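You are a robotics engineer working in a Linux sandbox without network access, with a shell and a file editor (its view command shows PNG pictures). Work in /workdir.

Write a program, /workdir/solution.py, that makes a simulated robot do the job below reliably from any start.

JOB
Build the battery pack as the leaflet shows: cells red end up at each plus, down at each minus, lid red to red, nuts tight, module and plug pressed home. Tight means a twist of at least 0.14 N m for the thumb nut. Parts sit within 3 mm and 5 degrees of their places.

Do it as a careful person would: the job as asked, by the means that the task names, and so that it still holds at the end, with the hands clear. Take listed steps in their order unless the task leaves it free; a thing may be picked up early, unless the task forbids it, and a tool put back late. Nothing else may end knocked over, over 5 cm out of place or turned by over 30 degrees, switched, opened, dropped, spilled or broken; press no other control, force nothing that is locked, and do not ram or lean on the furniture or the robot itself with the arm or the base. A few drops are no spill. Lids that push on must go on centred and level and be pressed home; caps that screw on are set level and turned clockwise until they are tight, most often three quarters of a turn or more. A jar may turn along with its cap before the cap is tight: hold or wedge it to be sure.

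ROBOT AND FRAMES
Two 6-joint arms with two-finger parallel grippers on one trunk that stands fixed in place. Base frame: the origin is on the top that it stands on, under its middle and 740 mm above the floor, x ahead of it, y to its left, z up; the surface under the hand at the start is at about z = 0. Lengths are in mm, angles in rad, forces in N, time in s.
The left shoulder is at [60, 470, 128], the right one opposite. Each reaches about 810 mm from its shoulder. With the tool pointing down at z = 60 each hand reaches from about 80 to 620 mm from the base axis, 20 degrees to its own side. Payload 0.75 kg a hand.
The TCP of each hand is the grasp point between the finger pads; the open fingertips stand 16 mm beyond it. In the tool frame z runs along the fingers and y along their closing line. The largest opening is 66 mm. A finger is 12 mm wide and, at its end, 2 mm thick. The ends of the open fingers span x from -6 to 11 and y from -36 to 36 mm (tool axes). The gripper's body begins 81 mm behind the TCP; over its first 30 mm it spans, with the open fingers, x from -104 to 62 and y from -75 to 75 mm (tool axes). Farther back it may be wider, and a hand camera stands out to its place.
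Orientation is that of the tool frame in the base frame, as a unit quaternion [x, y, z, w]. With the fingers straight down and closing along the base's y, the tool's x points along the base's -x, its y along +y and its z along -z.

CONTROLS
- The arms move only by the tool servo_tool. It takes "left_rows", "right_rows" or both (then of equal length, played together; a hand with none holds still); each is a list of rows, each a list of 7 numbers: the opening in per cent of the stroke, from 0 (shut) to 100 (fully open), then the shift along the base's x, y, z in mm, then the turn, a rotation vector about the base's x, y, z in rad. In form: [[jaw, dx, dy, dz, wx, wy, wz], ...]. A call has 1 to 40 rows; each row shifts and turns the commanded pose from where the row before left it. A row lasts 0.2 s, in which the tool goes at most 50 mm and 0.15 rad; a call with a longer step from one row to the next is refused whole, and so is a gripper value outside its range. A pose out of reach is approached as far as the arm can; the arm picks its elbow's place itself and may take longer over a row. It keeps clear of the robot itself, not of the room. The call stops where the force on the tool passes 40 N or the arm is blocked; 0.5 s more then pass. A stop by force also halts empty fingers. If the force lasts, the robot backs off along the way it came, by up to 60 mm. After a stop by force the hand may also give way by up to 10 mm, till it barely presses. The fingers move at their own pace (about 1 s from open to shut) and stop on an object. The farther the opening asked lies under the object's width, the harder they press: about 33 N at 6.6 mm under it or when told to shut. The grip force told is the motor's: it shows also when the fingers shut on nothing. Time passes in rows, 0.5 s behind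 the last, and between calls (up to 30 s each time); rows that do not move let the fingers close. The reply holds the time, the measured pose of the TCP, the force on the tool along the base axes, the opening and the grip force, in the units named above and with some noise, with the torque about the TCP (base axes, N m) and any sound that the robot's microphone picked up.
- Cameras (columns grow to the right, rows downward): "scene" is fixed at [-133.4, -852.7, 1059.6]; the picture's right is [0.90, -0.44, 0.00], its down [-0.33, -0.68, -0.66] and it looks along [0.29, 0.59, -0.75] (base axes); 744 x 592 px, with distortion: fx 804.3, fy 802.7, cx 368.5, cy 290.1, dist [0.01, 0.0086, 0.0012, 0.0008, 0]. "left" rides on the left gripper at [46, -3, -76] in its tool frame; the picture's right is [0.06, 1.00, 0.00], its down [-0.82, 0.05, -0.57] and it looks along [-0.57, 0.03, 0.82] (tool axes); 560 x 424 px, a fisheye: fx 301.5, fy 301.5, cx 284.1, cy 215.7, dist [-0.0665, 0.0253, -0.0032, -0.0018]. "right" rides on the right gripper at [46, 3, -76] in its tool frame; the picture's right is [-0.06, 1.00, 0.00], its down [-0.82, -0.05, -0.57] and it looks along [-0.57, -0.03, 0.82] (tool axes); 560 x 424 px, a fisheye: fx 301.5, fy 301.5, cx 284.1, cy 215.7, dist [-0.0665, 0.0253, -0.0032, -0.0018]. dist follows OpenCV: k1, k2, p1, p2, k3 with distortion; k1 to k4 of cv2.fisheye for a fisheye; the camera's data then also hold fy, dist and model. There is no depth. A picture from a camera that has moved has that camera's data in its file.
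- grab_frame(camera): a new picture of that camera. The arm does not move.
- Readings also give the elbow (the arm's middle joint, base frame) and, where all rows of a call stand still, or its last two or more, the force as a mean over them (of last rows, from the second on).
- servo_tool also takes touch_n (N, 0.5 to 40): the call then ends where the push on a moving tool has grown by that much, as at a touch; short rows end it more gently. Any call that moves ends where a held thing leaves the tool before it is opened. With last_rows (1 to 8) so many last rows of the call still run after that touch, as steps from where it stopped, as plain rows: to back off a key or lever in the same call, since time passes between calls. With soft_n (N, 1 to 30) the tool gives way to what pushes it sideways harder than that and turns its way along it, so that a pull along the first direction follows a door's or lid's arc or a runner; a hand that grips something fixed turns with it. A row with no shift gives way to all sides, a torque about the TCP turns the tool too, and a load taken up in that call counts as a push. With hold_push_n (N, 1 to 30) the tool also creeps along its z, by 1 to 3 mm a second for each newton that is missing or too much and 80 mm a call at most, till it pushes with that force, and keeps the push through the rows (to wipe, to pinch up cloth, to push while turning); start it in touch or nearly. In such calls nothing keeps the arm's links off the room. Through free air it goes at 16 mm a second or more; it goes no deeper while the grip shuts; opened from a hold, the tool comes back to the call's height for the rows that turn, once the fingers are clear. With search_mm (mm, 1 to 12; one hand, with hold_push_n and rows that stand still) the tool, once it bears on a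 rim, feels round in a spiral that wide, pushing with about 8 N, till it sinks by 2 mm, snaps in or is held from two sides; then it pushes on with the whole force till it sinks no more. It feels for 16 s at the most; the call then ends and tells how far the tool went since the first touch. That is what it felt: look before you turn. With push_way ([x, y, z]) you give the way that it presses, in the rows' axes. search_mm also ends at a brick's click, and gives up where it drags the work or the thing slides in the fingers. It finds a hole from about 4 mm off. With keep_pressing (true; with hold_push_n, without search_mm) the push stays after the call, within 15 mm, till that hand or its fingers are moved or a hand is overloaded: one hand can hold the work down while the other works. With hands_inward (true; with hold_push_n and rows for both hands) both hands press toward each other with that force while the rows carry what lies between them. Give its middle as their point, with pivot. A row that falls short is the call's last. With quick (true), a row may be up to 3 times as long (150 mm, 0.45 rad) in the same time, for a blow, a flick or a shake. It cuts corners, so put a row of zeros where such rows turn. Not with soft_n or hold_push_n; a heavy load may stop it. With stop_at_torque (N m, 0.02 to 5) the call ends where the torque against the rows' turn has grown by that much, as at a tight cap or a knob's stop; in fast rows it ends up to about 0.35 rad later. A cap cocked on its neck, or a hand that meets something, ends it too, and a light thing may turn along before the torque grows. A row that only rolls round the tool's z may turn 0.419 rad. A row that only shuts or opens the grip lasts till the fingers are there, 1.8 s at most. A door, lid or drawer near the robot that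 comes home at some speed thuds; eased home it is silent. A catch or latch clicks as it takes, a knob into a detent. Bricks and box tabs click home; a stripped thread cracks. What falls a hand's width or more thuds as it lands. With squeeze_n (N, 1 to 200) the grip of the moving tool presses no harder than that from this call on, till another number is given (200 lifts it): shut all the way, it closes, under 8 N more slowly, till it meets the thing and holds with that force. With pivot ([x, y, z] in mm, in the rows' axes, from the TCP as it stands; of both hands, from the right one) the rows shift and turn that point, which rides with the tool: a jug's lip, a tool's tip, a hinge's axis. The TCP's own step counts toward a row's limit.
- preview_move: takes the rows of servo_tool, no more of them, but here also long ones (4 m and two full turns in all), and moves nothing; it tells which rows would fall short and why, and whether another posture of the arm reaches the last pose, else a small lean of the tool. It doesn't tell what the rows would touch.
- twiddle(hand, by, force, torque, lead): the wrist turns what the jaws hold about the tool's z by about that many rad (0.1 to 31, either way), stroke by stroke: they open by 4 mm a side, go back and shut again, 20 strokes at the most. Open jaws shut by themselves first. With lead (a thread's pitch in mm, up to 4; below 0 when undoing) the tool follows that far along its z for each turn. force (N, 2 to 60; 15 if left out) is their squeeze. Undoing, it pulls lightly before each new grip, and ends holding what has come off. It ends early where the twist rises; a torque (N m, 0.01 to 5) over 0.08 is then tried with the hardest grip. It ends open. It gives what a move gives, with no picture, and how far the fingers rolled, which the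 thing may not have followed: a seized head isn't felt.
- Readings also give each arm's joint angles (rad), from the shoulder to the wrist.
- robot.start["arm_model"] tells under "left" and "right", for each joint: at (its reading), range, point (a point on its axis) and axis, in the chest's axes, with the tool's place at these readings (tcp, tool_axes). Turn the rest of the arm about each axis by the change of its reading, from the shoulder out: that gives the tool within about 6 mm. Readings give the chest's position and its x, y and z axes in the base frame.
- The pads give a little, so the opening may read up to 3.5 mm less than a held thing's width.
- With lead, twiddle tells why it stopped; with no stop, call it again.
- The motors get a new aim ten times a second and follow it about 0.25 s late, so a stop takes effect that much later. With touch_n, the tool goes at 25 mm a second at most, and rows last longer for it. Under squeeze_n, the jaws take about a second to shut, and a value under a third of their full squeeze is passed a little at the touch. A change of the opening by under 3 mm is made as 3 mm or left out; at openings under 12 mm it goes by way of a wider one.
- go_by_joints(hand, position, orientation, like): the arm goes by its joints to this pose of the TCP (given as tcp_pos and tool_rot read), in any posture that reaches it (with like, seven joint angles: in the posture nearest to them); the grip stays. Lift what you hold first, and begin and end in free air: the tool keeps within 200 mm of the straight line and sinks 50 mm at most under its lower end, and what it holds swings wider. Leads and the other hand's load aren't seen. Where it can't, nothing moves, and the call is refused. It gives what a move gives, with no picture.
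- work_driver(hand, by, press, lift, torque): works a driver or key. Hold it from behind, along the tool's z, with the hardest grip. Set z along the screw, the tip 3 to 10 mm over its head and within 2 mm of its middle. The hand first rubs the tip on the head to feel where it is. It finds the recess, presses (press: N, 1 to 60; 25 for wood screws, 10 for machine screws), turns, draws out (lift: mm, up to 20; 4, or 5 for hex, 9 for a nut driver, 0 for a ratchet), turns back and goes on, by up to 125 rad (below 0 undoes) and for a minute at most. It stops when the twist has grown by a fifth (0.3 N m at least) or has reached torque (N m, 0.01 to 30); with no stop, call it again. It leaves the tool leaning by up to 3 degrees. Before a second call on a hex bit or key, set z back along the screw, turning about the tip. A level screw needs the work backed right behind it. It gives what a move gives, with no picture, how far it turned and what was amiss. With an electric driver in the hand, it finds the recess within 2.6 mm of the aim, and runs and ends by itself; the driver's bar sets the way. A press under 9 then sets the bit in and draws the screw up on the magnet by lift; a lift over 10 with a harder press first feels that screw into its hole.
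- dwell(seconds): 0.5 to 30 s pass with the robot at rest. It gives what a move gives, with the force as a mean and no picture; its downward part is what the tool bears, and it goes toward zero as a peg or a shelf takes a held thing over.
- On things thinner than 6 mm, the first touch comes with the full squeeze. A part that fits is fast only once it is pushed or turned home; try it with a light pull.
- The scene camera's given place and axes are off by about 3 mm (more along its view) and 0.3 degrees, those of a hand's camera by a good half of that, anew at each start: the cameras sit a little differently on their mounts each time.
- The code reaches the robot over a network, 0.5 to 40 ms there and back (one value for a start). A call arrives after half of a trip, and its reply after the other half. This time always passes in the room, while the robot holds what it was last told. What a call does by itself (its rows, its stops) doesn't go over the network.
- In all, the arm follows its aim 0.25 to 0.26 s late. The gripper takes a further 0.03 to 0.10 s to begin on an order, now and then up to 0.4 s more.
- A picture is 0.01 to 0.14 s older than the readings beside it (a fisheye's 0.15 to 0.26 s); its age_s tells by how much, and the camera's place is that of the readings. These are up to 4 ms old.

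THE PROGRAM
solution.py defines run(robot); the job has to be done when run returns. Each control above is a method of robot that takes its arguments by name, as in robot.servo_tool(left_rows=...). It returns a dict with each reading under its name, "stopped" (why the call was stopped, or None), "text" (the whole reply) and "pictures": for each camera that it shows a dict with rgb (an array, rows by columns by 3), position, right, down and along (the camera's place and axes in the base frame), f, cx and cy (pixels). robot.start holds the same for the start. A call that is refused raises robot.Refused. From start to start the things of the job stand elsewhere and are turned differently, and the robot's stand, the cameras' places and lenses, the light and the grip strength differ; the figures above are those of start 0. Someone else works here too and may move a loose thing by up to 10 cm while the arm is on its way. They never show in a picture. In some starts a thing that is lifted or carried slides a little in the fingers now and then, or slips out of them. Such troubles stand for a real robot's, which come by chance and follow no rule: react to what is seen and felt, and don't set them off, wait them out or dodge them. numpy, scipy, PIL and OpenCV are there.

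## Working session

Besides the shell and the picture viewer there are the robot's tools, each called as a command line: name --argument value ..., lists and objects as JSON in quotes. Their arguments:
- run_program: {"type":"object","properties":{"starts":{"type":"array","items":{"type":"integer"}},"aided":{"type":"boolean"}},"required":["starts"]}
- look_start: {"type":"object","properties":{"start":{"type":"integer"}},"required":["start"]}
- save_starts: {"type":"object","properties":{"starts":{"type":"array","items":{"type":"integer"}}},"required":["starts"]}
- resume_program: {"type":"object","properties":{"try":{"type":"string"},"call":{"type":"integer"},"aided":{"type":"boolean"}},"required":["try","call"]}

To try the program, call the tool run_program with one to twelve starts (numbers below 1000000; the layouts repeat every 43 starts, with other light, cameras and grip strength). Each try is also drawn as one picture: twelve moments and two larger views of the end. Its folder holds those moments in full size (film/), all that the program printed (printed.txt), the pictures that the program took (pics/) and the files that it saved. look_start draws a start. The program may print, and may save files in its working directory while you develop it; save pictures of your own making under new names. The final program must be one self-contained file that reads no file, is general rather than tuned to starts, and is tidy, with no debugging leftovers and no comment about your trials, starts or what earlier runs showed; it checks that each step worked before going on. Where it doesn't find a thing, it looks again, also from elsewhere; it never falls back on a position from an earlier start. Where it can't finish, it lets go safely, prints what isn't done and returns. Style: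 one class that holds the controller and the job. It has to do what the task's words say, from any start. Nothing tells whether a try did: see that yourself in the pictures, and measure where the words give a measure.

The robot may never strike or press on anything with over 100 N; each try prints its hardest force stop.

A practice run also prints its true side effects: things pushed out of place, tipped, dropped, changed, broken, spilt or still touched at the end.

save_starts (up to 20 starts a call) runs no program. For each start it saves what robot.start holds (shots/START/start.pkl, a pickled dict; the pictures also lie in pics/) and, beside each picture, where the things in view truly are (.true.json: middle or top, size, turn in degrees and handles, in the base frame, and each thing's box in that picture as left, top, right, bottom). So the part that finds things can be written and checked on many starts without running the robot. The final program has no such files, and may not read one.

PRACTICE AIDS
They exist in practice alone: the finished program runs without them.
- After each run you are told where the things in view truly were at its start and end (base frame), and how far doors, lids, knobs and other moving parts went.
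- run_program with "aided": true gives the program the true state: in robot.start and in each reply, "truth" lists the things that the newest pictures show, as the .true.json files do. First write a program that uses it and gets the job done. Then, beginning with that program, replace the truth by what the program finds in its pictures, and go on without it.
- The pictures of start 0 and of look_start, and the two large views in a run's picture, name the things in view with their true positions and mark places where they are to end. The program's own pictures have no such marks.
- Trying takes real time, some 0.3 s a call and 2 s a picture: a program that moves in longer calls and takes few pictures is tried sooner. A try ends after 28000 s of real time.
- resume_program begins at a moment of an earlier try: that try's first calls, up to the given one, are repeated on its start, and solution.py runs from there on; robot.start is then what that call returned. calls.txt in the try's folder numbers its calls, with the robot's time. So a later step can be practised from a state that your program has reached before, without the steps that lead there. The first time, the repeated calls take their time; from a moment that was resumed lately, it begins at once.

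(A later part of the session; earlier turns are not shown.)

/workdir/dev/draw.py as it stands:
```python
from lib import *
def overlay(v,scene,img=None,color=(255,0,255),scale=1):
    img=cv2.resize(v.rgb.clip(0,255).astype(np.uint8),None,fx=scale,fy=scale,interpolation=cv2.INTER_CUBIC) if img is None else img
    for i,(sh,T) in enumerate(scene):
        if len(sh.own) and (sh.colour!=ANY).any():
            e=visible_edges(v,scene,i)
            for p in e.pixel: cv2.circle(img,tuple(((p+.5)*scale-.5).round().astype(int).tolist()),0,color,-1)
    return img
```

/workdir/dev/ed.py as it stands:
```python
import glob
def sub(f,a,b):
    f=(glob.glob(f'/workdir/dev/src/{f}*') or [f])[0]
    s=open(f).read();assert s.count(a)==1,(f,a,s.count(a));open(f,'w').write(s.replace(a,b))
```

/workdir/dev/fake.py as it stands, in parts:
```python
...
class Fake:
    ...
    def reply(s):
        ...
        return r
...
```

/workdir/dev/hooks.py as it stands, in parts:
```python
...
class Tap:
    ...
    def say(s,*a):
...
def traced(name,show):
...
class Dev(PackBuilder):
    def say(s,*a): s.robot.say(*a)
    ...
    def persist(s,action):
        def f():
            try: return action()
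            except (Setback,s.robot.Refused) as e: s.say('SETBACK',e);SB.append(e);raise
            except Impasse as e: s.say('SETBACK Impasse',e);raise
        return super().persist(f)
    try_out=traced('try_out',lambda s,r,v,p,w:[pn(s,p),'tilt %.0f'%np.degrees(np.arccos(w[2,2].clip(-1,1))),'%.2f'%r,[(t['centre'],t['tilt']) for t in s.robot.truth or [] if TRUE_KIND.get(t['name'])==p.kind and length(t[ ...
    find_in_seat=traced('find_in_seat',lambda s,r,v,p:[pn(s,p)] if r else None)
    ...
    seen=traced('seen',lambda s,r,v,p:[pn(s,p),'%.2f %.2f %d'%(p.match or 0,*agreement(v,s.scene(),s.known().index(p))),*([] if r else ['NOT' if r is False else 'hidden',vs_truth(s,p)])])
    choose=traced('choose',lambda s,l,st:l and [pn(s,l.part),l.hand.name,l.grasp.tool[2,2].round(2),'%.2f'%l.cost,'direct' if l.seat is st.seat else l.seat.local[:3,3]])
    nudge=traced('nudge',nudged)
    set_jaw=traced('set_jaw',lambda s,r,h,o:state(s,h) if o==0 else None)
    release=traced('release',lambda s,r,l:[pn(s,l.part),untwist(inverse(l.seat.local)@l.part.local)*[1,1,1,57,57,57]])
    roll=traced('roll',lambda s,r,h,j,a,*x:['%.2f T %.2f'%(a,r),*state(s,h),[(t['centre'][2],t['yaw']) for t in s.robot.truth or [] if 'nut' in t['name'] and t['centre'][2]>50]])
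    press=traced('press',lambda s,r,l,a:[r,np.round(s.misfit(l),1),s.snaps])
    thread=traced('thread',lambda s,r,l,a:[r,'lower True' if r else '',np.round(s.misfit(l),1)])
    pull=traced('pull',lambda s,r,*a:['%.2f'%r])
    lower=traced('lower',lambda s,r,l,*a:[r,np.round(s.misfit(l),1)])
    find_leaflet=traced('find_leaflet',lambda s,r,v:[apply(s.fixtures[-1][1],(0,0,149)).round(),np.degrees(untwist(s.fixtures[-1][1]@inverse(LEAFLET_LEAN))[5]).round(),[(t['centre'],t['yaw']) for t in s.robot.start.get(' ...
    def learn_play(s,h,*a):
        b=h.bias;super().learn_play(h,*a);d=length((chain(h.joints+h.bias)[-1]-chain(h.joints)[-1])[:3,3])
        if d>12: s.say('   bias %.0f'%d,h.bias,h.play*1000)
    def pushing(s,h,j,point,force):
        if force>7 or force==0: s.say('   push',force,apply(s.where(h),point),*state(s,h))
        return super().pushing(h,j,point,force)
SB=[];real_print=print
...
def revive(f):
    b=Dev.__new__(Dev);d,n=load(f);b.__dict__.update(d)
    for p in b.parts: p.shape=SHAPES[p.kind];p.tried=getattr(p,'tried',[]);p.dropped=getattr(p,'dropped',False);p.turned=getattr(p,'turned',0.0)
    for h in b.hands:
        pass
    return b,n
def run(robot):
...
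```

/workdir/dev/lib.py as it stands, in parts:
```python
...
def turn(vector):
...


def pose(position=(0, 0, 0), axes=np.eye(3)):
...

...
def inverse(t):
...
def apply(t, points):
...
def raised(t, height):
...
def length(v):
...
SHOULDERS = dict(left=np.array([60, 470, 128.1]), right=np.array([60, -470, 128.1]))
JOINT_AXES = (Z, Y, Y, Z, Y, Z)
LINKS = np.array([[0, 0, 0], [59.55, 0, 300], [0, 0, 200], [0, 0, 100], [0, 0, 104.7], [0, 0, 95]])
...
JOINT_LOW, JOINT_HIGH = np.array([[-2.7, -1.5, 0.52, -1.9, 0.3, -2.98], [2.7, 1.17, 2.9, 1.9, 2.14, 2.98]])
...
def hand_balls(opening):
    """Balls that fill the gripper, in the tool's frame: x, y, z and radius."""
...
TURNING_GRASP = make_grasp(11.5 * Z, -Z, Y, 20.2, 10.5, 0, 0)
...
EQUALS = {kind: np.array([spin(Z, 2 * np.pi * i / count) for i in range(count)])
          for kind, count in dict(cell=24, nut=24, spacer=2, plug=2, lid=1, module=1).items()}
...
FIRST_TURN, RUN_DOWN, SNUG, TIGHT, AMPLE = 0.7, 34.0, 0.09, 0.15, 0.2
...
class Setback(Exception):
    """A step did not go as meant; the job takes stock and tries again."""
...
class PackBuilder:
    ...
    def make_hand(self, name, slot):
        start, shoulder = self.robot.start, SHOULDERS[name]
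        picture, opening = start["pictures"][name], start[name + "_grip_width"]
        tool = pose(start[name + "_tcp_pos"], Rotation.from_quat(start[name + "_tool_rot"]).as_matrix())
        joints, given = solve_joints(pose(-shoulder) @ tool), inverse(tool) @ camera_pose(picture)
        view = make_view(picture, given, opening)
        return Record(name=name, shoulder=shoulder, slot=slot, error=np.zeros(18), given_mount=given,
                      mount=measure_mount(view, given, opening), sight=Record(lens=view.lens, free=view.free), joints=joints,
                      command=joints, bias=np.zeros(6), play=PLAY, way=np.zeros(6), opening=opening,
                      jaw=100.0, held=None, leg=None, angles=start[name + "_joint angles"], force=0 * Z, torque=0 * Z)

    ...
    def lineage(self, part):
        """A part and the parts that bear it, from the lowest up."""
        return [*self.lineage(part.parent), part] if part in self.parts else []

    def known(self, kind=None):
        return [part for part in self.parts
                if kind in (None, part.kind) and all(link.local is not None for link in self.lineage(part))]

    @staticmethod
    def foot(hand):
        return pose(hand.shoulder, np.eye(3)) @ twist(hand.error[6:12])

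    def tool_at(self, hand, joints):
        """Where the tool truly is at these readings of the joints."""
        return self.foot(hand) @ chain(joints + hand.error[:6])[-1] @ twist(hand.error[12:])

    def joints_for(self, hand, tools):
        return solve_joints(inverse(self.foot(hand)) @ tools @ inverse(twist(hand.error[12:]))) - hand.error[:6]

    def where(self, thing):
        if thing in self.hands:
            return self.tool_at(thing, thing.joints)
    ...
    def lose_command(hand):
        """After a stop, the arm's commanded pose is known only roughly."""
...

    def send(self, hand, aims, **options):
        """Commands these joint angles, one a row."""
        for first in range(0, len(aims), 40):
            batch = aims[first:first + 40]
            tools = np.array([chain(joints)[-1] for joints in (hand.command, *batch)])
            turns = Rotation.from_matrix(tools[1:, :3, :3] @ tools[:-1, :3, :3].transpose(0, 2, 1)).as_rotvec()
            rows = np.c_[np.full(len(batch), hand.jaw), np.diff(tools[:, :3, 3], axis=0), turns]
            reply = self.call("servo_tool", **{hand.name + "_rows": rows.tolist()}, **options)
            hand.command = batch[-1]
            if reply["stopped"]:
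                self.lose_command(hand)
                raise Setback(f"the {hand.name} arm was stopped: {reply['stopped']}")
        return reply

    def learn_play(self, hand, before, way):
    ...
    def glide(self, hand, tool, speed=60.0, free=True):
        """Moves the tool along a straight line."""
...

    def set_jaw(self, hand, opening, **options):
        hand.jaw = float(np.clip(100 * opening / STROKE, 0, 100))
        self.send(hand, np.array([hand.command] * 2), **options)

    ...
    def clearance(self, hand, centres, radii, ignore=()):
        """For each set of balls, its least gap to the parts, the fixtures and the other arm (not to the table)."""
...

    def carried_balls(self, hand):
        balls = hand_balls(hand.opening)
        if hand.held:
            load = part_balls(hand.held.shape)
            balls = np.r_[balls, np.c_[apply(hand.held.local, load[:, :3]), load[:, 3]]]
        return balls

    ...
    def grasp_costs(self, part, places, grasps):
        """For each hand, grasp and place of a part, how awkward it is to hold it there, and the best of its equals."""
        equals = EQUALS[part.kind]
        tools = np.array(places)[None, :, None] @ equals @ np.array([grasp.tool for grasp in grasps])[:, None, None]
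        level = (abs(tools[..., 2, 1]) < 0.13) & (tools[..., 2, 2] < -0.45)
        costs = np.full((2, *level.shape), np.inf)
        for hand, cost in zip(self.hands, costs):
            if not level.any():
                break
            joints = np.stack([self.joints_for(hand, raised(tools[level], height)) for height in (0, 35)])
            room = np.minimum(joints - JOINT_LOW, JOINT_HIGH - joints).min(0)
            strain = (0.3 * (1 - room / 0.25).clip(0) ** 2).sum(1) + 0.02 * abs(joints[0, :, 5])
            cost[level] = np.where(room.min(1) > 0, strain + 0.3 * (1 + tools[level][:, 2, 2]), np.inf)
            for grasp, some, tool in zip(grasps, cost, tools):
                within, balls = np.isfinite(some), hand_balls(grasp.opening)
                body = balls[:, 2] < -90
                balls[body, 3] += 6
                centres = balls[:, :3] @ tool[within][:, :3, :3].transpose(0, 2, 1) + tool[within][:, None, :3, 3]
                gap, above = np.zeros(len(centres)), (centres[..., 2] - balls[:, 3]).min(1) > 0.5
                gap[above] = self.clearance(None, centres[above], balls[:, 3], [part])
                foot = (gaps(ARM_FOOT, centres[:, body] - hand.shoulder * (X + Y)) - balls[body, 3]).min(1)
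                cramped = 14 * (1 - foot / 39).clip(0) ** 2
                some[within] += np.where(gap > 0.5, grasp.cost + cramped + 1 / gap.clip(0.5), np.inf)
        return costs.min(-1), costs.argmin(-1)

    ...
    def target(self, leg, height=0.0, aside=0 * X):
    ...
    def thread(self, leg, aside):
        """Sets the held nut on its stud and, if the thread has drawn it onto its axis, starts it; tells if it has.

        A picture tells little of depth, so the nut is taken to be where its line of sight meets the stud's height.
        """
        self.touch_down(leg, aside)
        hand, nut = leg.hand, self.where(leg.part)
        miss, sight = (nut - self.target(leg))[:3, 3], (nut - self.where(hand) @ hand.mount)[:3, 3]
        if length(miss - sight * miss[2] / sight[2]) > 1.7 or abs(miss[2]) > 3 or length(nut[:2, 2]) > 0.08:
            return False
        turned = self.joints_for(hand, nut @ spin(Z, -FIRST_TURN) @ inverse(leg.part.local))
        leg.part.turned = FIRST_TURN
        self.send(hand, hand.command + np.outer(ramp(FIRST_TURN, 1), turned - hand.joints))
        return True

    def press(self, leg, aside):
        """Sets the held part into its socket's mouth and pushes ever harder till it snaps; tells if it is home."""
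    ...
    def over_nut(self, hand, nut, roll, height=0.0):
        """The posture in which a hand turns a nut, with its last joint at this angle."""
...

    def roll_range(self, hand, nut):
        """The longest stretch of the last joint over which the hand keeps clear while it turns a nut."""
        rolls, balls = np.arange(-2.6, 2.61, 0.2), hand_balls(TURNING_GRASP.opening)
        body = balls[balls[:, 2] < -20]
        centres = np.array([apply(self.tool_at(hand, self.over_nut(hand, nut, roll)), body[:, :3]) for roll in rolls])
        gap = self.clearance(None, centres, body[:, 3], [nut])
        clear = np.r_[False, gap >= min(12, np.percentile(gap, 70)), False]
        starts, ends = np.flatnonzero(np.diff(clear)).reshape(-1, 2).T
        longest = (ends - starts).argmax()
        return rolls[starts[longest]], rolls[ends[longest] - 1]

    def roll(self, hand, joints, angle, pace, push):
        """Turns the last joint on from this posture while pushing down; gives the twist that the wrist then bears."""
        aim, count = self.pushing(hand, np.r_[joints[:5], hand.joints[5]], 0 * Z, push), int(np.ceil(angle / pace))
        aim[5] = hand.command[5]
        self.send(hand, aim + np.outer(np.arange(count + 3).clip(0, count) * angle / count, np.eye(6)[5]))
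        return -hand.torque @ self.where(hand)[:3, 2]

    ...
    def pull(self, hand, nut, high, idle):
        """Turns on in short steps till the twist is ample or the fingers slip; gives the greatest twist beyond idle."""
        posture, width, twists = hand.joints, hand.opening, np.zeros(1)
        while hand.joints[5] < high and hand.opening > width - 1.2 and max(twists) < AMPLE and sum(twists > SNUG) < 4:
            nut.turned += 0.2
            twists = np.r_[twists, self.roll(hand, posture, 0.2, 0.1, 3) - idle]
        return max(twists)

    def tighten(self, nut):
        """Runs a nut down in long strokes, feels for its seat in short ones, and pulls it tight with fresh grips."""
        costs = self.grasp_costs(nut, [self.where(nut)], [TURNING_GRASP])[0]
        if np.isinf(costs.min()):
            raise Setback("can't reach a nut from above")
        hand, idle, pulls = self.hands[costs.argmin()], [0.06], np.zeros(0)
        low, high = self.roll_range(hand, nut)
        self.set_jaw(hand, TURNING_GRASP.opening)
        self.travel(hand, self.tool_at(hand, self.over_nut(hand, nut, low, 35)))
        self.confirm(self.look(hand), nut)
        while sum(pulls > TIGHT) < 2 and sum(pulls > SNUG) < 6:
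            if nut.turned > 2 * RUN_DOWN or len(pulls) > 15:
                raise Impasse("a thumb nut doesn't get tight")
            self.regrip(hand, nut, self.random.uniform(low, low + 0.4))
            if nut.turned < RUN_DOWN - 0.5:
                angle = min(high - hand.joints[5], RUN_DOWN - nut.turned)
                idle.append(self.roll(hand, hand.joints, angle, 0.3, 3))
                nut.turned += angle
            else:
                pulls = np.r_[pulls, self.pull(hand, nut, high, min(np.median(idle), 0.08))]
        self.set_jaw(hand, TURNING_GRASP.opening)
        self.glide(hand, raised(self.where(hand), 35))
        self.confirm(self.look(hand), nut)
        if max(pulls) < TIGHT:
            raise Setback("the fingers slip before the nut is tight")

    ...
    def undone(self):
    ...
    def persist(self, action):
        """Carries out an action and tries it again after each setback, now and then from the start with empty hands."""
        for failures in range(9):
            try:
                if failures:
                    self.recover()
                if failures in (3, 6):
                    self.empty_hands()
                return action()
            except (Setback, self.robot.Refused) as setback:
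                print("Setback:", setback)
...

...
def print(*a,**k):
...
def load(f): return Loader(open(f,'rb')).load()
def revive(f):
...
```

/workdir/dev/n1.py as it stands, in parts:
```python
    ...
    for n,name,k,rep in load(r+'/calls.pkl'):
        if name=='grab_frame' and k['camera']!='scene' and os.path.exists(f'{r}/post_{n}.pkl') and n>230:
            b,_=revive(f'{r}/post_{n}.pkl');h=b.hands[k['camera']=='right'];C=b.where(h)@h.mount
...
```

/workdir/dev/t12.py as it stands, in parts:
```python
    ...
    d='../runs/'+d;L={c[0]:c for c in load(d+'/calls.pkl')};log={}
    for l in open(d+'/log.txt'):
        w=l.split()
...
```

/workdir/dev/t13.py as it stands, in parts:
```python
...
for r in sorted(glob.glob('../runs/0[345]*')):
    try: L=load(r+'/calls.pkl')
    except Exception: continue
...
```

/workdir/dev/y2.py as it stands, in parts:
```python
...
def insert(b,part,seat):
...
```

View /workdir/dev/m1.png

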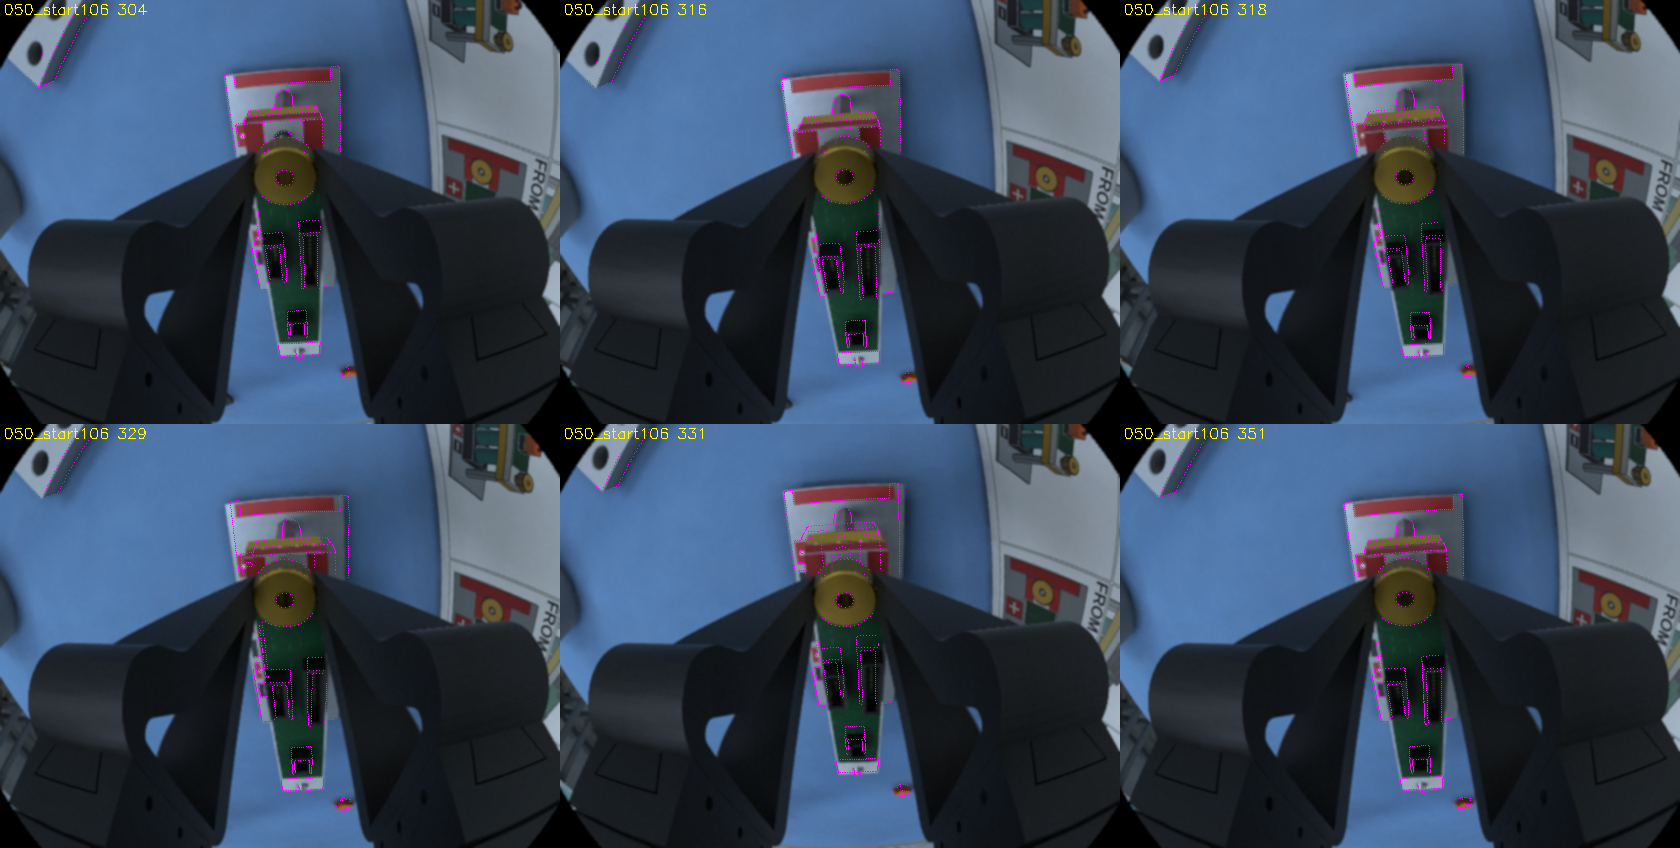

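```bash
cd /workdir/dev; export OMP_NUM_THREADS=1; cat > t14.py <<'E'
from lib import *
import glob,re
N=0
for r in sorted(glob.glob('../runs/04[0168]*')+glob.glob('../runs/050*')):
    try: L=load(r+'/calls.pkl')
    except Exception: continue
    C={c[0]:c for c in L};lines=open(r+'/log.txt').read().split('\n')
    for i,l in enumerate(lines):
        w=l.split()
        if w[1:2]==['thread']:
            N+=1
            n=int(w[0])-(w[2]=='True')
            try: b,_=revive(f'{r}/post_{n}.pkl')
            except Exception as e: continue
            h=[h for h in b.hands if h.held][0];leg=h.leg;nut=b.where(leg.part)
            miss,sight=(nut-b.target(leg))[:3,3],(nut-b.where(h)@h.mount)[:3,3];m=length(miss-sight*miss[2]/sight[2])
            if w[2]=='False' or m>1.2:
                T=C[n][3].get('truth') or [];cr=[t for t in T if 'cradle' in t['name']];nu=[t for t in T if 'nut' in t['name'] and length(np.subtract(t['centre'],nut[:3,3]))<25]
                s=''
                if cr and nu:
                    cr=cr[0];p=apply(inverse(pose((*cr['centre'][:2],0),turn(np.radians(cr['yaw'])*Z))),nu[0]['centre']);p[0]=abs(p[0])-79.1;s=f"true {p.round(1)} tilt nut {nu[0]['tilt']} cr {cr['tilt']} z {cr['centre'][2]}"
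                nxt=[x for x in lines[i+1:i+14] if 'nudge' in x][:1]
                print(r[8:],n,w[2],'m %.1f z %.1f tilt %.2f'%(m,miss[2],length(nut[:2,2])),s,nxt[0].split('F')[1] if nxt and w[2]=='False' else '')
print(N)
E
python t14.py
```

```text
040_start43 391 False m 1.1 z 0.8 tilt 0.01 true [ 0.2 -0.4 98. ] tilt nut 0 cr 0 z 45.0  [-0.  2.  0.] w 19.5
040_start67 357 False m 2.2 z 0.8 tilt 0.01 true [ 1.4 -2.  99. ] tilt nut 2 cr 0 z 45.0  [ 2.  7. -0.] w 19.0
040_start67 483 False m 0.2 z -0.1 tilt 0.07 true [ 0.3 -0.3 98. ] tilt nut 0 cr 0 z 45.0  [ 3.  4. -0.] w 19.2
040_start80 409 False m 1.0 z -0.4 tilt 0.01 true [-0.3  0.6 98. ] tilt nut 0 cr 0 z 45.0  [2. 9. 1.] w 19.4
040_start80 421 False m 3.0 z 0.5 tilt 0.01 true [ 0.4 -3.4 99. ] tilt nut 1 cr 0 z 45.0  [ 0.  2. -0.] w 19.4
040_start80 458 False m 1.0 z 0.0 tilt 0.01 true [-0.   0.6 98. ] tilt nut 0 cr 0 z 45.0  [1. 3. 0.] w 19.3
040_start84 337 False m 2.1 z 1.6 tilt 0.01 true [ 1.9  0.4 99. ] tilt nut 2 cr 0 z 45.0  [-1. -1. -2.] w 19.5
041_start44 414 False m 2.8 z 2.4 tilt 0.01 true [ 0.9 -0.4 99. ] tilt nut 2 cr 0 z 45.0  [0. 2. 0.] w 19.3
041_start44 425 False m 1.5 z 1.4 tilt 0.01 true [-0.   1.2 98. ] tilt nut 0 cr 0 z 45.0  [ 0.  2. -0.] w 19.3
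041_start44 436 False m 1.1 z 1.6 tilt 0.00 true [-0.   1.2 98. ] tilt nut 0 cr 0 z 45.0  [0. 0. 2.] w 19.3
041_start44 447 False m 1.6 z 1.6 tilt 0.00 true [-0.   0.2 98. ] tilt nut 0 cr 0 z 45.0  [-0.  2. -1.] w 19.3
041_start44 460 False m 1.6 z 1.5 tilt 0.00 true [-0.   0.2 98. ] tilt nut 1 cr 1 z 46.0  [1. 3. 0.] w 19.0
041_start44 471 False m 3.7 z 2.6 tilt 0.02 true [-0.1 -2.8 99. ] tilt nut 1 cr 0 z 45.0  [1. 2. 1.] w 19.3
041_start44 485 False m 1.3 z 1.9 tilt 0.00 true [-0.   0.2 98. ] tilt nut 0 cr 0 z 45.0 
041_start45 455 False m 1.3 z 0.5 tilt 0.01 true [-0.2  0.3 98. ] tilt nut 0 cr 0 z 45.0  [ 1. -0.  2.] w 19.2
041_start45 462 False m 1.2 z 0.5 tilt 0.00 true [-0.2  0.3 98. ] tilt nut 0 cr 0 z 45.0  [-2.  2. -1.] w 19.2
041_start45 470 False m 1.2 z 0.8 tilt 0.01 true [-0.3 -0.  98. ] tilt nut 0 cr 0 z 45.0  [-3. -1. -7.] w 19.2
041_start45 483 False m 9.8 z 2.5 tilt 0.01 true [ -8.    3.9 100. ] tilt nut 1 cr 0 z 45.0  [0. 1. 1.] w 19.2
041_start45 493 False m 1.0 z 0.7 tilt 0.02 true [-0.3 -0.  98. ] tilt nut 0 cr 0 z 45.0  [0. 0. 1.] w 19.2
041_start46 481 False m 2.9 z -0.2 tilt 0.00 true [  3.1   2.  101. ] tilt nut 89 cr 0 z 45.0  [-0. -5.  1.] w 21.3
041_start48 419 False m 2.6 z 1.8 tilt 0.01 true [-0.7  1.7 99. ] tilt nut 3 cr 0 z 45.0  [ 2.  4. -0.] w 19.0
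041_start48 427 False m 3.2 z 1.9 tilt 0.03 true [-1.3  2.5 99. ] tilt nut 2 cr 0 z 45.0  [ 0.  4. -2.] w 19.0
041_start50 331 False m 6.4 z -4.9 tilt 0.10 true [ 2.3 -1.1 98. ] tilt nut 174 cr 0 z 45.0  [-3. -4. -1.] w 19.1
041_start50 340 False m 6.5 z -5.4 tilt 0.03 true [ 2.7 -0.2 98. ] tilt nut 169 cr 0 z 45.0  [1. 4. 0.] w 19.1
041_start50 348 False m 6.5 z -5.4 tilt 0.01 true [ 2.7 -0.2 98. ] tilt nut 167 cr 0 z 45.0  [1. 1. 1.] w 19.1
041_start50 356 False m 7.7 z -5.1 tilt 0.02 true [ 4.5 -1.1 98. ] tilt nut 168 cr 0 z 45.0  [0. 1. 2.] w 19.1
041_start50 363 False m 6.7 z -7.3 tilt 0.02 true [ 2.3 -1.1 96. ] tilt nut 168 cr 0 z 45.0  [1. 3. 1.] w 19.1
041_start50 374 False m 5.1 z -4.8 tilt 0.02 true [ 1.4 -0.6 98. ] tilt nut 168 cr 0 z 45.0  [-0. -0.  1.] w 19.1
041_start50 384 False m 3.7 z -2.5 tilt 0.02 true [  1.9   0.3 101. ] tilt nut 168 cr 0 z 45.0  [-2. -5. -1.] w 32.1
046_start63 334 False m 2.1 z 1.9 tilt 0.00 true [ 1.3  2.4 99. ] tilt nut 0 cr 0 z 45.0  [-1. -1. -2.] w 19.4
046_start74 396 False m 4.3 z -3.4 tilt 0.00 true [ 1.9  1.  98. ] tilt nut 176 cr 0 z 45.0  [-1. -4. -1.] w 19.5
046_start74 405 False m 1.7 z -3.4 tilt 0.03 true [ 0.9 -2.  99. ] tilt nut 178 cr 0 z 45.0  [1. 5. 0.] w 19.5
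046_start74 414 False m 1.6 z -3.3 tilt 0.01 true [ 0.9 -2.  99. ] tilt nut 176 cr 0 z 45.0  [1. 1. 1.] w 19.5
046_start74 425 False m 3.4 z -6.1 tilt 0.02 true [-0.1  0.  95. ] tilt nut 178 cr 0 z 45.0  [-0.  7. -1.] w 19.5
046_start74 437 False m 3.4 z -4.3 tilt 0.01 true [-0.1  1.  98. ] tilt nut 177 cr 0 z 45.0  [-2. -5. -1.] w 19.5
046_start74 447 False m 3.5 z -4.0 tilt 0.01 true [ 1.9  0.  99. ] tilt nut 178 cr 0 z 45.0  [1. 5. 0.] w 19.5
046_start74 455 False m 3.4 z -4.1 tilt 0.00 true [ 0.9  1.  98. ] tilt nut 178 cr 0 z 45.0  [-1. -6. -1.] w 19.5
046_start74 471 False m 2.9 z -4.2 tilt 0.02 true [ 1.9  0.  98. ] tilt nut 178 cr 0 z 45.0  [1. 6. 0.] w 19.5
046_start74 481 False m 4.0 z -4.2 tilt 0.00 true [ 1.9  1.  98. ] tilt nut 178 cr 0 z 45.0  [ 1. -1. -0.] w 19.5
046_start74 489 False m 2.7 z -5.1 tilt 0.02 true [ 0.9  0.  98. ] tilt nut 178 cr 0 z 45.0  [1. 6. 0.] w 19.5
046_start74 499 False m 4.3 z -4.1 tilt 0.01 true [ 2.9  0.  99. ] tilt nut 178 cr 0 z 45.0  [-0. -1.  0.] w 19.5
046_start74 507 False m 2.7 z -5.5 tilt 0.01 true [-0.1  0.  97. ] tilt nut 178 cr 0 z 45.0  [-1.  0.  0.] w 19.5
046_start74 514 False m 2.4 z -4.9 tilt 0.01 true [-0.1  0.  98. ] tilt nut 178 cr 0 z 45.0  [1. 5. 0.] w 19.5
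046_start74 521 False m 5.2 z -4.0 tilt 0.01 true [ 3.9  1.  98. ] tilt nut 179 cr 0 z 45.0  [1. 5. 0.] w 19.5
046_start74 533 False m 2.8 z -4.6 tilt 0.01 true [-0.1  0.  98. ] tilt nut 178 cr 0 z 45.0  [0. 1. 2.] w 19.5
048_start75 311 False m 3.1 z 1.1 tilt 0.01 true [-2.1 -2.6 99. ] tilt nut 2 cr 0 z 45.0  [ 0. -0.  2.] w 19.2
048_start87 399 False m 2.9 z 2.5 tilt 0.00 true [ 2.4 -1.9 99. ] tilt nut 1 cr 0 z 45.0  [ 0. -1.  1.] w 19.1
048_start87 412 False m 2.9 z 2.5 tilt 0.02 true [ 3.4 -1.8 99. ] tilt nut 2 cr 0 z 45.0  [0. 0. 1.] w 19.1
050_start106 316 False m 2.1 z 1.1 tilt 0.01   [ 2.  2. -7.] w 19.2
050_start106 329 False m 3.3 z -0.6 tilt 0.02   [ 5. 11. -2.] w 19.0
164
```

```bash
cd /workdir/dev; export OMP_NUM_THREADS=1; cat > t15.py <<'E'
from lib import *
import glob,re
rel=[]
for r in sorted(glob.glob('../runs/04[0168]*')+glob.glob('../runs/050*')):
    try: L=load(r+'/calls.pkl')
    except Exception: continue
    C={c[0]:c for c in L};lines=open(r+'/log.txt').read().split('\n');out=[]
    for i,l in enumerate(lines):
        w=l.split()
        if w[1:3]==['thread','False']:
            n=int(w[0]);c=C[n+1];h=list(c[2])[0].split('_')[0]
            if c[1]=='servo_tool': out.append('%d: Fz %.0f dz %.1f'%(n,c[3][h+'_force'][2],c[3][h+'_tcp_pos'][2]-C[n-1][3][h+'_tcp_pos'][2]))
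        if w[1:2]==['release'] and w[2][:2] in('nu','mo','pl'):
            c=C[int(w[0])-1];h=list(c[2])[0].split('_')[0]
            if c[1]=='servo_tool': rel.append(c[3][h+'_force'][2])
    if out: print(r[8:],'; '.join(out))
print(len(rel),np.percentile(rel,[0,1,5,25,50,75,100]))
E
python t15.py
```

```text
040_start43 391: Fz -2 dz 6.9
040_start67 357: Fz -2 dz 5.5; 483: Fz 0 dz 10.8
040_start80 409: Fz -2 dz 5.2; 421: Fz -2 dz 7.2; 458: Fz -1 dz 7.8
040_start84 337: Fz -0 dz 13.5
041_start44 414: Fz -2 dz 5.1; 425: Fz -3 dz 8.0; 436: Fz -2 dz 8.9; 447: Fz -2 dz 5.5; 460: Fz -2 dz 7.4; 471: Fz -2 dz 6.3
041_start45 455: Fz -2 dz 10.1; 462: Fz -3 dz 11.6; 470: Fz -11 dz 1.7; 483: Fz -2 dz 15.6; 493: Fz -2 dz 13.2
041_start46 481: Fz -3 dz 10.7
041_start48 419: Fz -2 dz 9.4; 427: Fz -0 dz 4.1
041_start50 331: Fz -0 dz 12.8; 340: Fz -2 dz 12.8; 348: Fz -3 dz 13.6; 356: Fz -1 dz 16.4; 363: Fz -2 dz 15.7; 374: Fz -2 dz 16.1
046_start63 334: Fz -1 dz 11.1
046_start74 396: Fz -3 dz 13.0; 405: Fz -1 dz 9.2; 414: Fz -2 dz 14.4; 425: Fz -1 dz 14.1; 437: Fz -2 dz 12.9; 447: Fz -3 dz 11.3; 471: Fz -4 dz 12.9; 481: Fz -2 dz 14.0; 489: Fz -2 dz 11.2; 499: Fz -2 dz 14.7; 507: Fz -2 dz 17.3; 514: Fz -2 dz 14.1; 533: Fz -3 dz 15.8
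048_start75 311: Fz -2 dz 10.1
048_start87 399: Fz -2 dz 6.1; 412: Fz -1 dz 5.0
050_start106 316: Fz -7 dz 4.3; 329: Fz -8 dz 9.5
284 [-3.4  -3.22 -3.   -2.42 -2.1  -1.7  -0.3 ]
```

```bash
cd /workdir/dev; export OMP_NUM_THREADS=1; rm -rf /tmp/src_050; cp -r src /tmp/src_050; cat > /tmp/e.py <<'E'
import sys;sys.path.insert(0,'/workdir/dev')
from ed import sub
sub('55','''            if reply["stopped"]:
                self.lose_command(hand)
                raise Setback(f"the {hand.name} arm was stopped: {reply['stopped']}")
        return reply
''','''            short = "out of reach" in reply["text"]
            if short:
                hand.barred = np.r_[hand.barred, [hand.joints]]
            if short or reply["stopped"]:
                self.lose_command(hand)
                raise Setback(f"the {hand.name} arm was stopped: {reply['stopped'] or 'out of reach'}")
''')
sub('55','''    def send(self, hand, aims, **options):''','''    def send(self, hand, aims):''')
sub('55','''rows.tolist()}, **options)''','''rows.tolist()})''')
sub('55','''    def set_jaw(self, hand, opening, **options):''','''    def set_jaw(self, hand, opening):''')
sub('55','''        self.send(hand, np.array([hand.command] * 2), **options)''','''        self.send(hand, np.array([hand.command] * 2))''')
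sub('50','''jaw=100.0, held=None,''','''barred=np.zeros((0, 6)), jaw=100.0, held=None,''')
sub('60','''    def carried_balls(self, hand):''','''    @staticmethod
    def barred(hand, postures):
        """Which of these postures lie near one at which the robot has held the arm back."""
        return (length(postures[:, None] - hand.barred) < 0.3).any(1)

    def carried_balls(self, hand):''')
sub('60','''        equals = EQUALS[part.kind]
        tools = np.array(places)''','''        equals, high = EQUALS[part.kind], JOINT_HIGH - FIRST_TURN * (part.kind == "nut") * LAST_JOINT
        tools = np.array(places)''')
sub('60','''            room = np.minimum(joints - JOINT_LOW, JOINT_HIGH - joints).min(0)
            strain = (0.3 * (1 - room / 0.25).clip(0) ** 2).sum(1) + 0.02 * abs(joints[0, :, 5])
''','''            room = np.minimum(joints - JOINT_LOW, high - joints).min(0)
            strain = (0.3 * (1 - room / 0.25).clip(0) ** 2).sum(1) + 0.02 * abs(joints[0, :, 5])
            strain += 3 * self.barred(hand, joints[0])
''')
sub('40','''JOINT_AXES = (Z, Y, Y, Z, Y, Z)''','''JOINT_AXES, LAST_JOINT = (Z, Y, Y, Z, Y, Z), np.eye(6)[5]''')
sub('70','''angle / count, np.eye(6)[5]))''','''angle / count, LAST_JOINT))''')
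sub('70','''        """Sets the held nut on its stud and, if the thread has drawn it onto its axis, starts it; tells if it has.

        A picture tells little of depth, so the nut is taken to be where its line of sight meets the stud's height.
        """''','''        """Sets the held nut on its stud and, if the thread has caught it, starts it; tells if it has.

        The thread draws the nut onto its axis. A picture tells little of depth, so the nut is taken to be where its
        line of sight meets the stud's height. One that looks off the axis is tried with a light pull.
        """''')
sub('70','''length(nut[:2, 2]) > 0.08:
            return False
''','''length(nut[:2, 2]) > 0.08:
            seated = hand.command
            self.glide(hand, raised(self.where(hand), 9), free=False)
            if hand.force[2] > -5.5:
                return False
            self.send(hand, np.linspace(hand.command, seated, 5)[[1, 2, 3, 4, 4]])
            nut = self.where(leg.part)
''')
s=open('/workdir/dev/src/70_skills.py').read()
a=s.index('    def roll_range(');b=s.index('    def roll(self')
s=s[:a]+'''    def turning_room(self, nut):
        """A hand, and the ends of a long stretch of its last joint over which it keeps clear while it turns a nut."""
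        costs = self.grasp_costs(nut, [self.where(nut)], [TURNING_GRASP])[0].ravel()
        rolls, balls = np.arange(-2.6, 2.61, 0.2), hand_balls(TURNING_GRASP.opening)
        body = balls[balls[:, 2] < -20]
        for hand in [self.hands[i] for i in costs.argsort() if np.isfinite(costs[i])]:
            postures = np.array([self.over_nut(hand, nut, roll) for roll in rolls])
            centres = np.array([apply(self.tool_at(hand, joints), body[:, :3]) for joints in postures])
            gap = self.clearance(None, centres, body[:, 3], [nut]) * ~self.barred(hand, postures)
            for margin in (20, 15, 10, 5):
                stretches = np.flatnonzero(np.diff(np.r_[False, gap > margin, False])).reshape(-1, 2) - [0, 1]
                low, high = max(rolls[stretches], key=np.ptp, default=(0, 0))
                if high - low > 1.3:
                    return hand, low, high
        raise Setback("no room to turn a nut")

'''+s[b:]
open('/workdir/dev/src/70_skills.py','w').write(s)
sub('70','''        while hand.joints[5] < high and hand.opening > width - 1.2 and max(twists) < AMPLE and sum(twists > SNUG) < 4:
            nut.turned += 0.2
            twists = np.r_[twists, self.roll(hand, posture, 0.2, 0.1, 3) - idle]
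''','''        for _ in np.arange(posture[5], high, 0.2):
            twists = np.r_[twists, self.roll(hand, posture, 0.2, 0.1, 3) - idle]
            nut.turned += 0.2
            if hand.opening < width - 1.2 or max(twists) > AMPLE or sum(twists > SNUG) > 3:
                break
''')
sub('70','''        costs = self.grasp_costs(nut, [self.where(nut)], [TURNING_GRASP])[0]
        if np.isinf(costs.min()):
            raise Setback("can't reach a nut from above")
        hand, idle, pulls = self.hands[costs.argmin()], [0.06], np.zeros(0)
        low, high = self.roll_range(hand, nut)
''','''        (hand, low, high), idle, pulls = self.turning_room(nut), [0.06], np.zeros(0)
''')
sub('70','''            except (Setback, self.robot.Refused) as setback:''','''            except (Setback, self.robot.Refused, ValueError) as setback:''')
s=open('/workdir/dev/hooks.py').read()
s=s.replace("    for h in b.hands:\n        pass\n","    for h in b.hands: h.barred=getattr(h,'barred',np.zeros((0,6)))\n")
s=s.replace("            except Impasse as e: s.say('SETBACK Impasse',e);raise\n","            except Impasse as e: s.say('SETBACK Impasse',e);raise\n            except Exception as e: s.say('SETBACK Error',traceback.format_exc());SB.append(e);raise\n")
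s=s.replace("    pull=traced(","    turning_room=traced('turning_room',lambda s,r,*a:[r[0].name,'%.1f %.1f'%r[1:]])\n    pull=traced(")
open('/workdir/dev/hooks.py','w').write(s)
E
python /tmp/e.py; grep -n 'options' src/*.py; grep -n 'self.send\|= self.set_jaw' src/*.py | grep '= self\|return self'; ./build.sh y1.py; cat > t16.py <<'E'
from lib import *
import glob,collections
cnt=collections.Counter()
for r in sorted(glob.glob('../runs/04[0168]*')+glob.glob('../runs/050*')):
    for l in open(r+'/log.txt'):
        if 'checkpoint tighten' in l:
            b,_=revive(f'{r}/ck_{l.split()[0]}.pkl');st=b.undone()[0];nut=b.seated(st)
            if nut is None: continue
            try: h,lo,hi=PackBuilder.turning_room(b,nut)
            except Setback as e: print(r,e);continue
            cnt[round(hi-lo,1)]+=1
            if hi-lo<3: print(r[8:],h.name,round(lo,1),round(hi,1),b.where(nut)[:3,3].round())
print(sorted(cnt.items()))
E
python t16.py
```

```text
src/35_detect.py:169:    options = {hole: [[], [cell_in_stand(hole, True)], [cell_in_stand(hole, False)]] for hole in holes}
src/35_detect.py:170:    chosen, sure = {hole: options[hole][2] for hole in holes}, {}
src/35_detect.py:175:        for chosen[hole] in options[hole]:
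src/35_detect.py:179:        chosen[hole], sure[hole] = options[hole][best], scores[best] > max(0.6, scores[second] + 0.12)
src/65_find.py:99:        options = []
src/65_find.py:106:            options += [(cost, hand, tool) for cost, tool in zip(costs[good], tools[good])]
src/65_find.py:107:        for _, hand, tool in sorted(options, key=lambda option: option[0])[:6]:Traceback (most recent call last):
  File "/workdir/dev/t16.py", line 9, in <module>
    try: h,lo,hi=PackBuilder.turning_room(b,nut)
                 ~~~~~~~~~~~~~~~~~~~~~~~~^^^^^^^
  File "/workdir/dev/lib.py", line 1757, in turning_room
    costs = self.grasp_costs(nut, [self.where(nut)], [TURNING_GRASP])[0].ravel()
                                   ~~~~~~~~~~^^^^^
  File "/workdir/dev/lib.py", line 925, in where
    return np.eye(4) if thing is None else self.where(thing.parent) @ thing.local
                                           ~~~~~~~~~~^^^^^^^^^^^^^^
  File "/workdir/dev/lib.py", line 925, in where
    return np.eye(4) if thing is None else self.where(thing.parent) @ thing.local
                                           ~~~~~~~~~~~~~~~~~~~~~~~~~^~~~~~~~~~~~~
ValueError: matmul: Input operand 1 does not have enough dimensions (has 0, gufunc core with signature (n?,k),(k,m?)->(n?,m?) requires 1)
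```

```bash
cd /workdir/dev; awk '$1>=372 && $1<=400' ../runs/050_start101/log.txt | cut -c1-150; echo; awk '$1>=380 && $1<=412' ../runs/050_start103/log.txt | cut -c1-150
```

```text
373    fit r 0.4mm 0.05deg cr0:0.88 sp8:0.52 li9:0.65 nu11:0.51 0.2s
373   seen cr0 0.88 0.76 10172
373   seen nu11 0.51 0.81 2062
373 == checkpoint set on thumb nut 2
373   choose nu10 left -1.0 0.18 direct
378    fit l 0.7mm 0.61deg cr0:0.88 st1:0.94 0.1s
378   seen nu10 0.00 0.04 1447 NOT None
378    fit l 0.3mm 0.16deg cr0:0.89 st1:0.97 0.1s
378   seen nu10 0.00 0.04 1443 NOT None
378    fit l 0.3mm 0.16deg cr0:0.89 st1:0.97 0.1s
378   seen nu10 0.00 0.00 0 hidden None
378    fit l 0.3mm 0.14deg cr0:0.89 st1:0.97 nu10:0.42 0.1s
378   try_out nu10 tilt 0 0.42 []
378    fit l 0.5mm 0.12deg cr0:0.89 st1:0.97 nu10:0.48 0.1s
378   try_out nu10 tilt 60 0.48 []
378    fit l 0.6mm 0.14deg cr0:0.89 st1:0.97 nu10:0.44 0.1s
378   try_out nu10 tilt 90 0.44 []
378    fit l 0.3mm 0.16deg cr0:0.89 st1:0.97 nu10:0.25 0.1s
378   try_out nu10 tilt 180 0.25 []
378   spot l nu10 True 1.00 [240. -28.   6.] None
378    fit l 0.2mm 0.12deg cr0:0.89 st1:0.97 nu10:0.47 0.1s
378 SETBACK the nut is not where it was
380 ! go_by_joints [] None
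381 ! go_by_joints [] None
381 == checkpoint set on thumb nut 2
385    fit r 2.1mm 0.23deg cr0:0.55 st1:0.98 sp8:0.86 li9:1.00 pl13:0.93 0.2s
385    fit r 0.3mm 0.05deg cr0:0.57 st1:0.98 sp8:0.84 li9:1.00 pl13:0.94 0.1s
385   seen nu10 0.00 0.00 0 hidden None
385    fit r 1.0mm 0.08deg cr0:0.58 st1:0.98 sp8:0.79 li9:1.00 nu10:0.86 pl13:0.94 0.2s
385   try_out nu10 tilt 0 0.86 []
385    fit r 2.1mm 0.06deg cr0:0.57 st1:0.98 sp8:0.82 li9:1.00 nu10:0.42 pl13:0.93 0.2s
385   try_out nu10 tilt 60 0.42 []
385    fit r 0.5mm 0.05deg cr0:0.57 st1:0.98 sp8:0.82 li9:1.00 nu10:0.36 pl13:0.92 0.2s
385   try_out nu10 tilt 90 0.36 []
385    fit r 0.2mm 0.05deg cr0:0.57 st1:0.98 sp8:0.82 li9:1.00 nu10:0.21 pl13:0.93 0.2s
385   try_out nu10 tilt 180 0.21 []
385   spot r nu10 True 0.97 [233. -33.   0.] None
385    fit r 0.3mm 0.07deg cr0:0.58 st1:0.98 sp8:0.79 li9:1.00 nu10:0.86 pl13:0.93 0.1s
385 == checkpoint set on thumb nut 2
385   choose nu10 left -1.0 0.15 direct
389    fit l 0.4mm 0.19deg nu10:0.93 pl13:0.82 0.1s
389   seen nu10 0.93 0.89 1437
391    fit l 0.3mm 0.04deg nu10:0.87 pl13:0.94 0.0s
391   seen nu10 0.87 0.90 2171
393   nudge [-0.8  0.8  0.7] F [ 0. -1.  2.] w 31.9
394   set_jaw F [-1.  1.  3.] w 19.4
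396    fit l 0.2mm 0.04deg nu10:1.00 pl13:0.76 0.1s
396   seen nu10 1.00 0.83 2922
397 ! servo_tool ['heard: thud'] stopped in row 12 (left hand): the held thing left the tool; the commanded pose is now the measured one
397 SETBACK the left arm was stopped: stopped in row 12 (left hand): the held thing left the tool; the commanded pose is now the measured one
399 ! go_by_joints [] None
400 ! go_by_joints [] None
400 == checkpoint set on thumb nut 2

381   nudge [-0.4  0.2 -0. ] F [ 1. -0.  1.] w 32.0
382   set_jaw F [1. 0. 6.] w 19.1
383   roll 0.20 T 0.27 F [ 0. -1.  4.] w 19.1 []
383   pull 0.22
386    fit l 0.3mm 0.09deg cr0:0.99 st1:0.96 li9:0.44 nu11:0.64 0.2s
386   seen cr0 0.99 0.95 3979
386   seen nu11 0.64 0.76 1810
386 == checkpoint set on thumb nut 2
386   choose nu10 right -1.0 0.14 direct
390    fit r 1.1mm 0.08deg nu10:0.93 0.1s
390   seen nu10 0.93 0.87 1440
392    fit r 0.8mm 0.06deg nu10:0.96 0.1s
392   seen nu10 0.96 0.86 2315
394   nudge [-0.2 -0.4  0.1] F [-0.  1.  2.] w 32.0
395   set_jaw F [-0.  1.  4.] w 19.1
396 ! servo_tool [] stopped in row 8 (right hand): the held thing left the tool; the commanded pose is now the measured one
396 SETBACK the right arm was stopped: stopped in row 8 (right hand): the held thing left the tool; the commanded pose is now the measured one
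397 ! go_by_joints [] None
400 ! go_by_joints [] None
400 == checkpoint set on thumb nut 2
402    fit s 0.4mm 0.03deg cr0:0.58 st1:0.91 sp8:0.97 li9:0.71 nu10:0.03 nu11:0.90 mo12:0.26 pl13:1.00 0.1s
402   seen nu10 0.03 0.14 226 NOT None
402    fit s 0.3mm 0.03deg cr0:0.60 st1:0.91 sp8:0.97 li9:0.71 nu10:0.98 nu11:0.90 mo12:0.27 pl13:1.00 0.1s
402   try_out nu10 tilt 0 0.98 []
402    fit s 0.7mm 0.03deg cr0:0.60 st1:0.91 sp8:0.96 li9:0.71 nu10:0.70 nu11:0.90 mo12:0.26 pl13:1.00 0.1s
402   try_out nu10 tilt 60 0.70 []
402    fit s 0.5mm 0.03deg cr0:0.60 st1:0.91 sp8:0.97 li9:0.71 nu10:0.74 nu11:0.90 mo12:0.26 pl13:1.00 0.1s
402   try_out nu10 tilt 90 0.74 []
402    fit s 0.5mm 0.04deg cr0:0.60 st1:0.91 sp8:0.97 li9:0.71 nu10:0.83 nu11:0.90 mo12:0.28 pl13:1.00 0.1s
402   try_out nu10 tilt 180 0.83 []
402   spot s nu10 True 0.97 [236. -92.   0.] None
402    fit s 0.4mm 0.03deg cr0:0.60 st1:0.91 sp8:0.96 li9:0.71 nu10:0.98 nu11:0.90 mo12:0.27 pl13:1.00 0.1s
405    fit r 1.8mm 0.35deg cr0:0.33 sp8:0.97 li9:0.83 nu11:1.00 0.2s
405    fit r 0.4mm 0.05deg cr0:0.32 sp8:0.96 li9:0.82 nu10:0.38 nu11:0.89 0.2s
405   seen nu10 0.38 0.61 444
405   find_in_seat nu10
405    fit r 0.2mm 0.03deg cr0:0.34 sp8:0.96 li9:0.81 nu10:0.36 nu11:0.89 0.1s
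405 == checkpoint tighten thumb nut 2
409    fit r 0.7mm 0.20deg cr0:0.76 st1:0.98 sp8:0.63 li9:0.51 nu10:0.15 pl13:0.80 0.5s
409   seen cr0 0.76 0.81 7591
409   seen nu10 0.15 0.25 1763 NOT None
409    fit r 0.0mm 0.01deg cr0:0.75 st1:0.98 sp8:0.66 li9:0.52 nu10:0.12 pl13:0.78 0.2s
409   seen nu10 0.12 0.25 1742 NOT None
409   spot r nu10 False 0.22
409    fit r 0.0mm 0.01deg cr0:0.75 st1:0.98 sp8:0.66 li9:0.54 0.2s
409 SETBACK the nut is not where it was
410 ! go_by_joints [] None
411 ! go_by_joints [] None
411 == checkpoint set on thumb nut 2
```

```bash
cd /workdir/dev; export OMP_NUM_THREADS=1; sed -i 's/if nut is None: continue/if nut is None or nut not in b.known(): continue/' t16.py; python t16.py; python pv.py 050_start103 405 409; grep -h -B2 'find_in_seat' ../runs/0[45]*/log.txt | grep seen | cut -c1-100
```

```text
041_start53 left -2.6 0.0 [487. 281.  91.]
[(np.float64(2.6), 1), (np.float64(3.6), 1), (np.float64(3.8), 2), (np.float64(4.2), 2), (np.float64(5.2), 116)]
490   seen nu11 0.82 0.61 280
489   seen nu10 0.97 0.87 740
511   seen nu10 0.96 0.88 770
405   seen nu10 0.38 0.61 444
```

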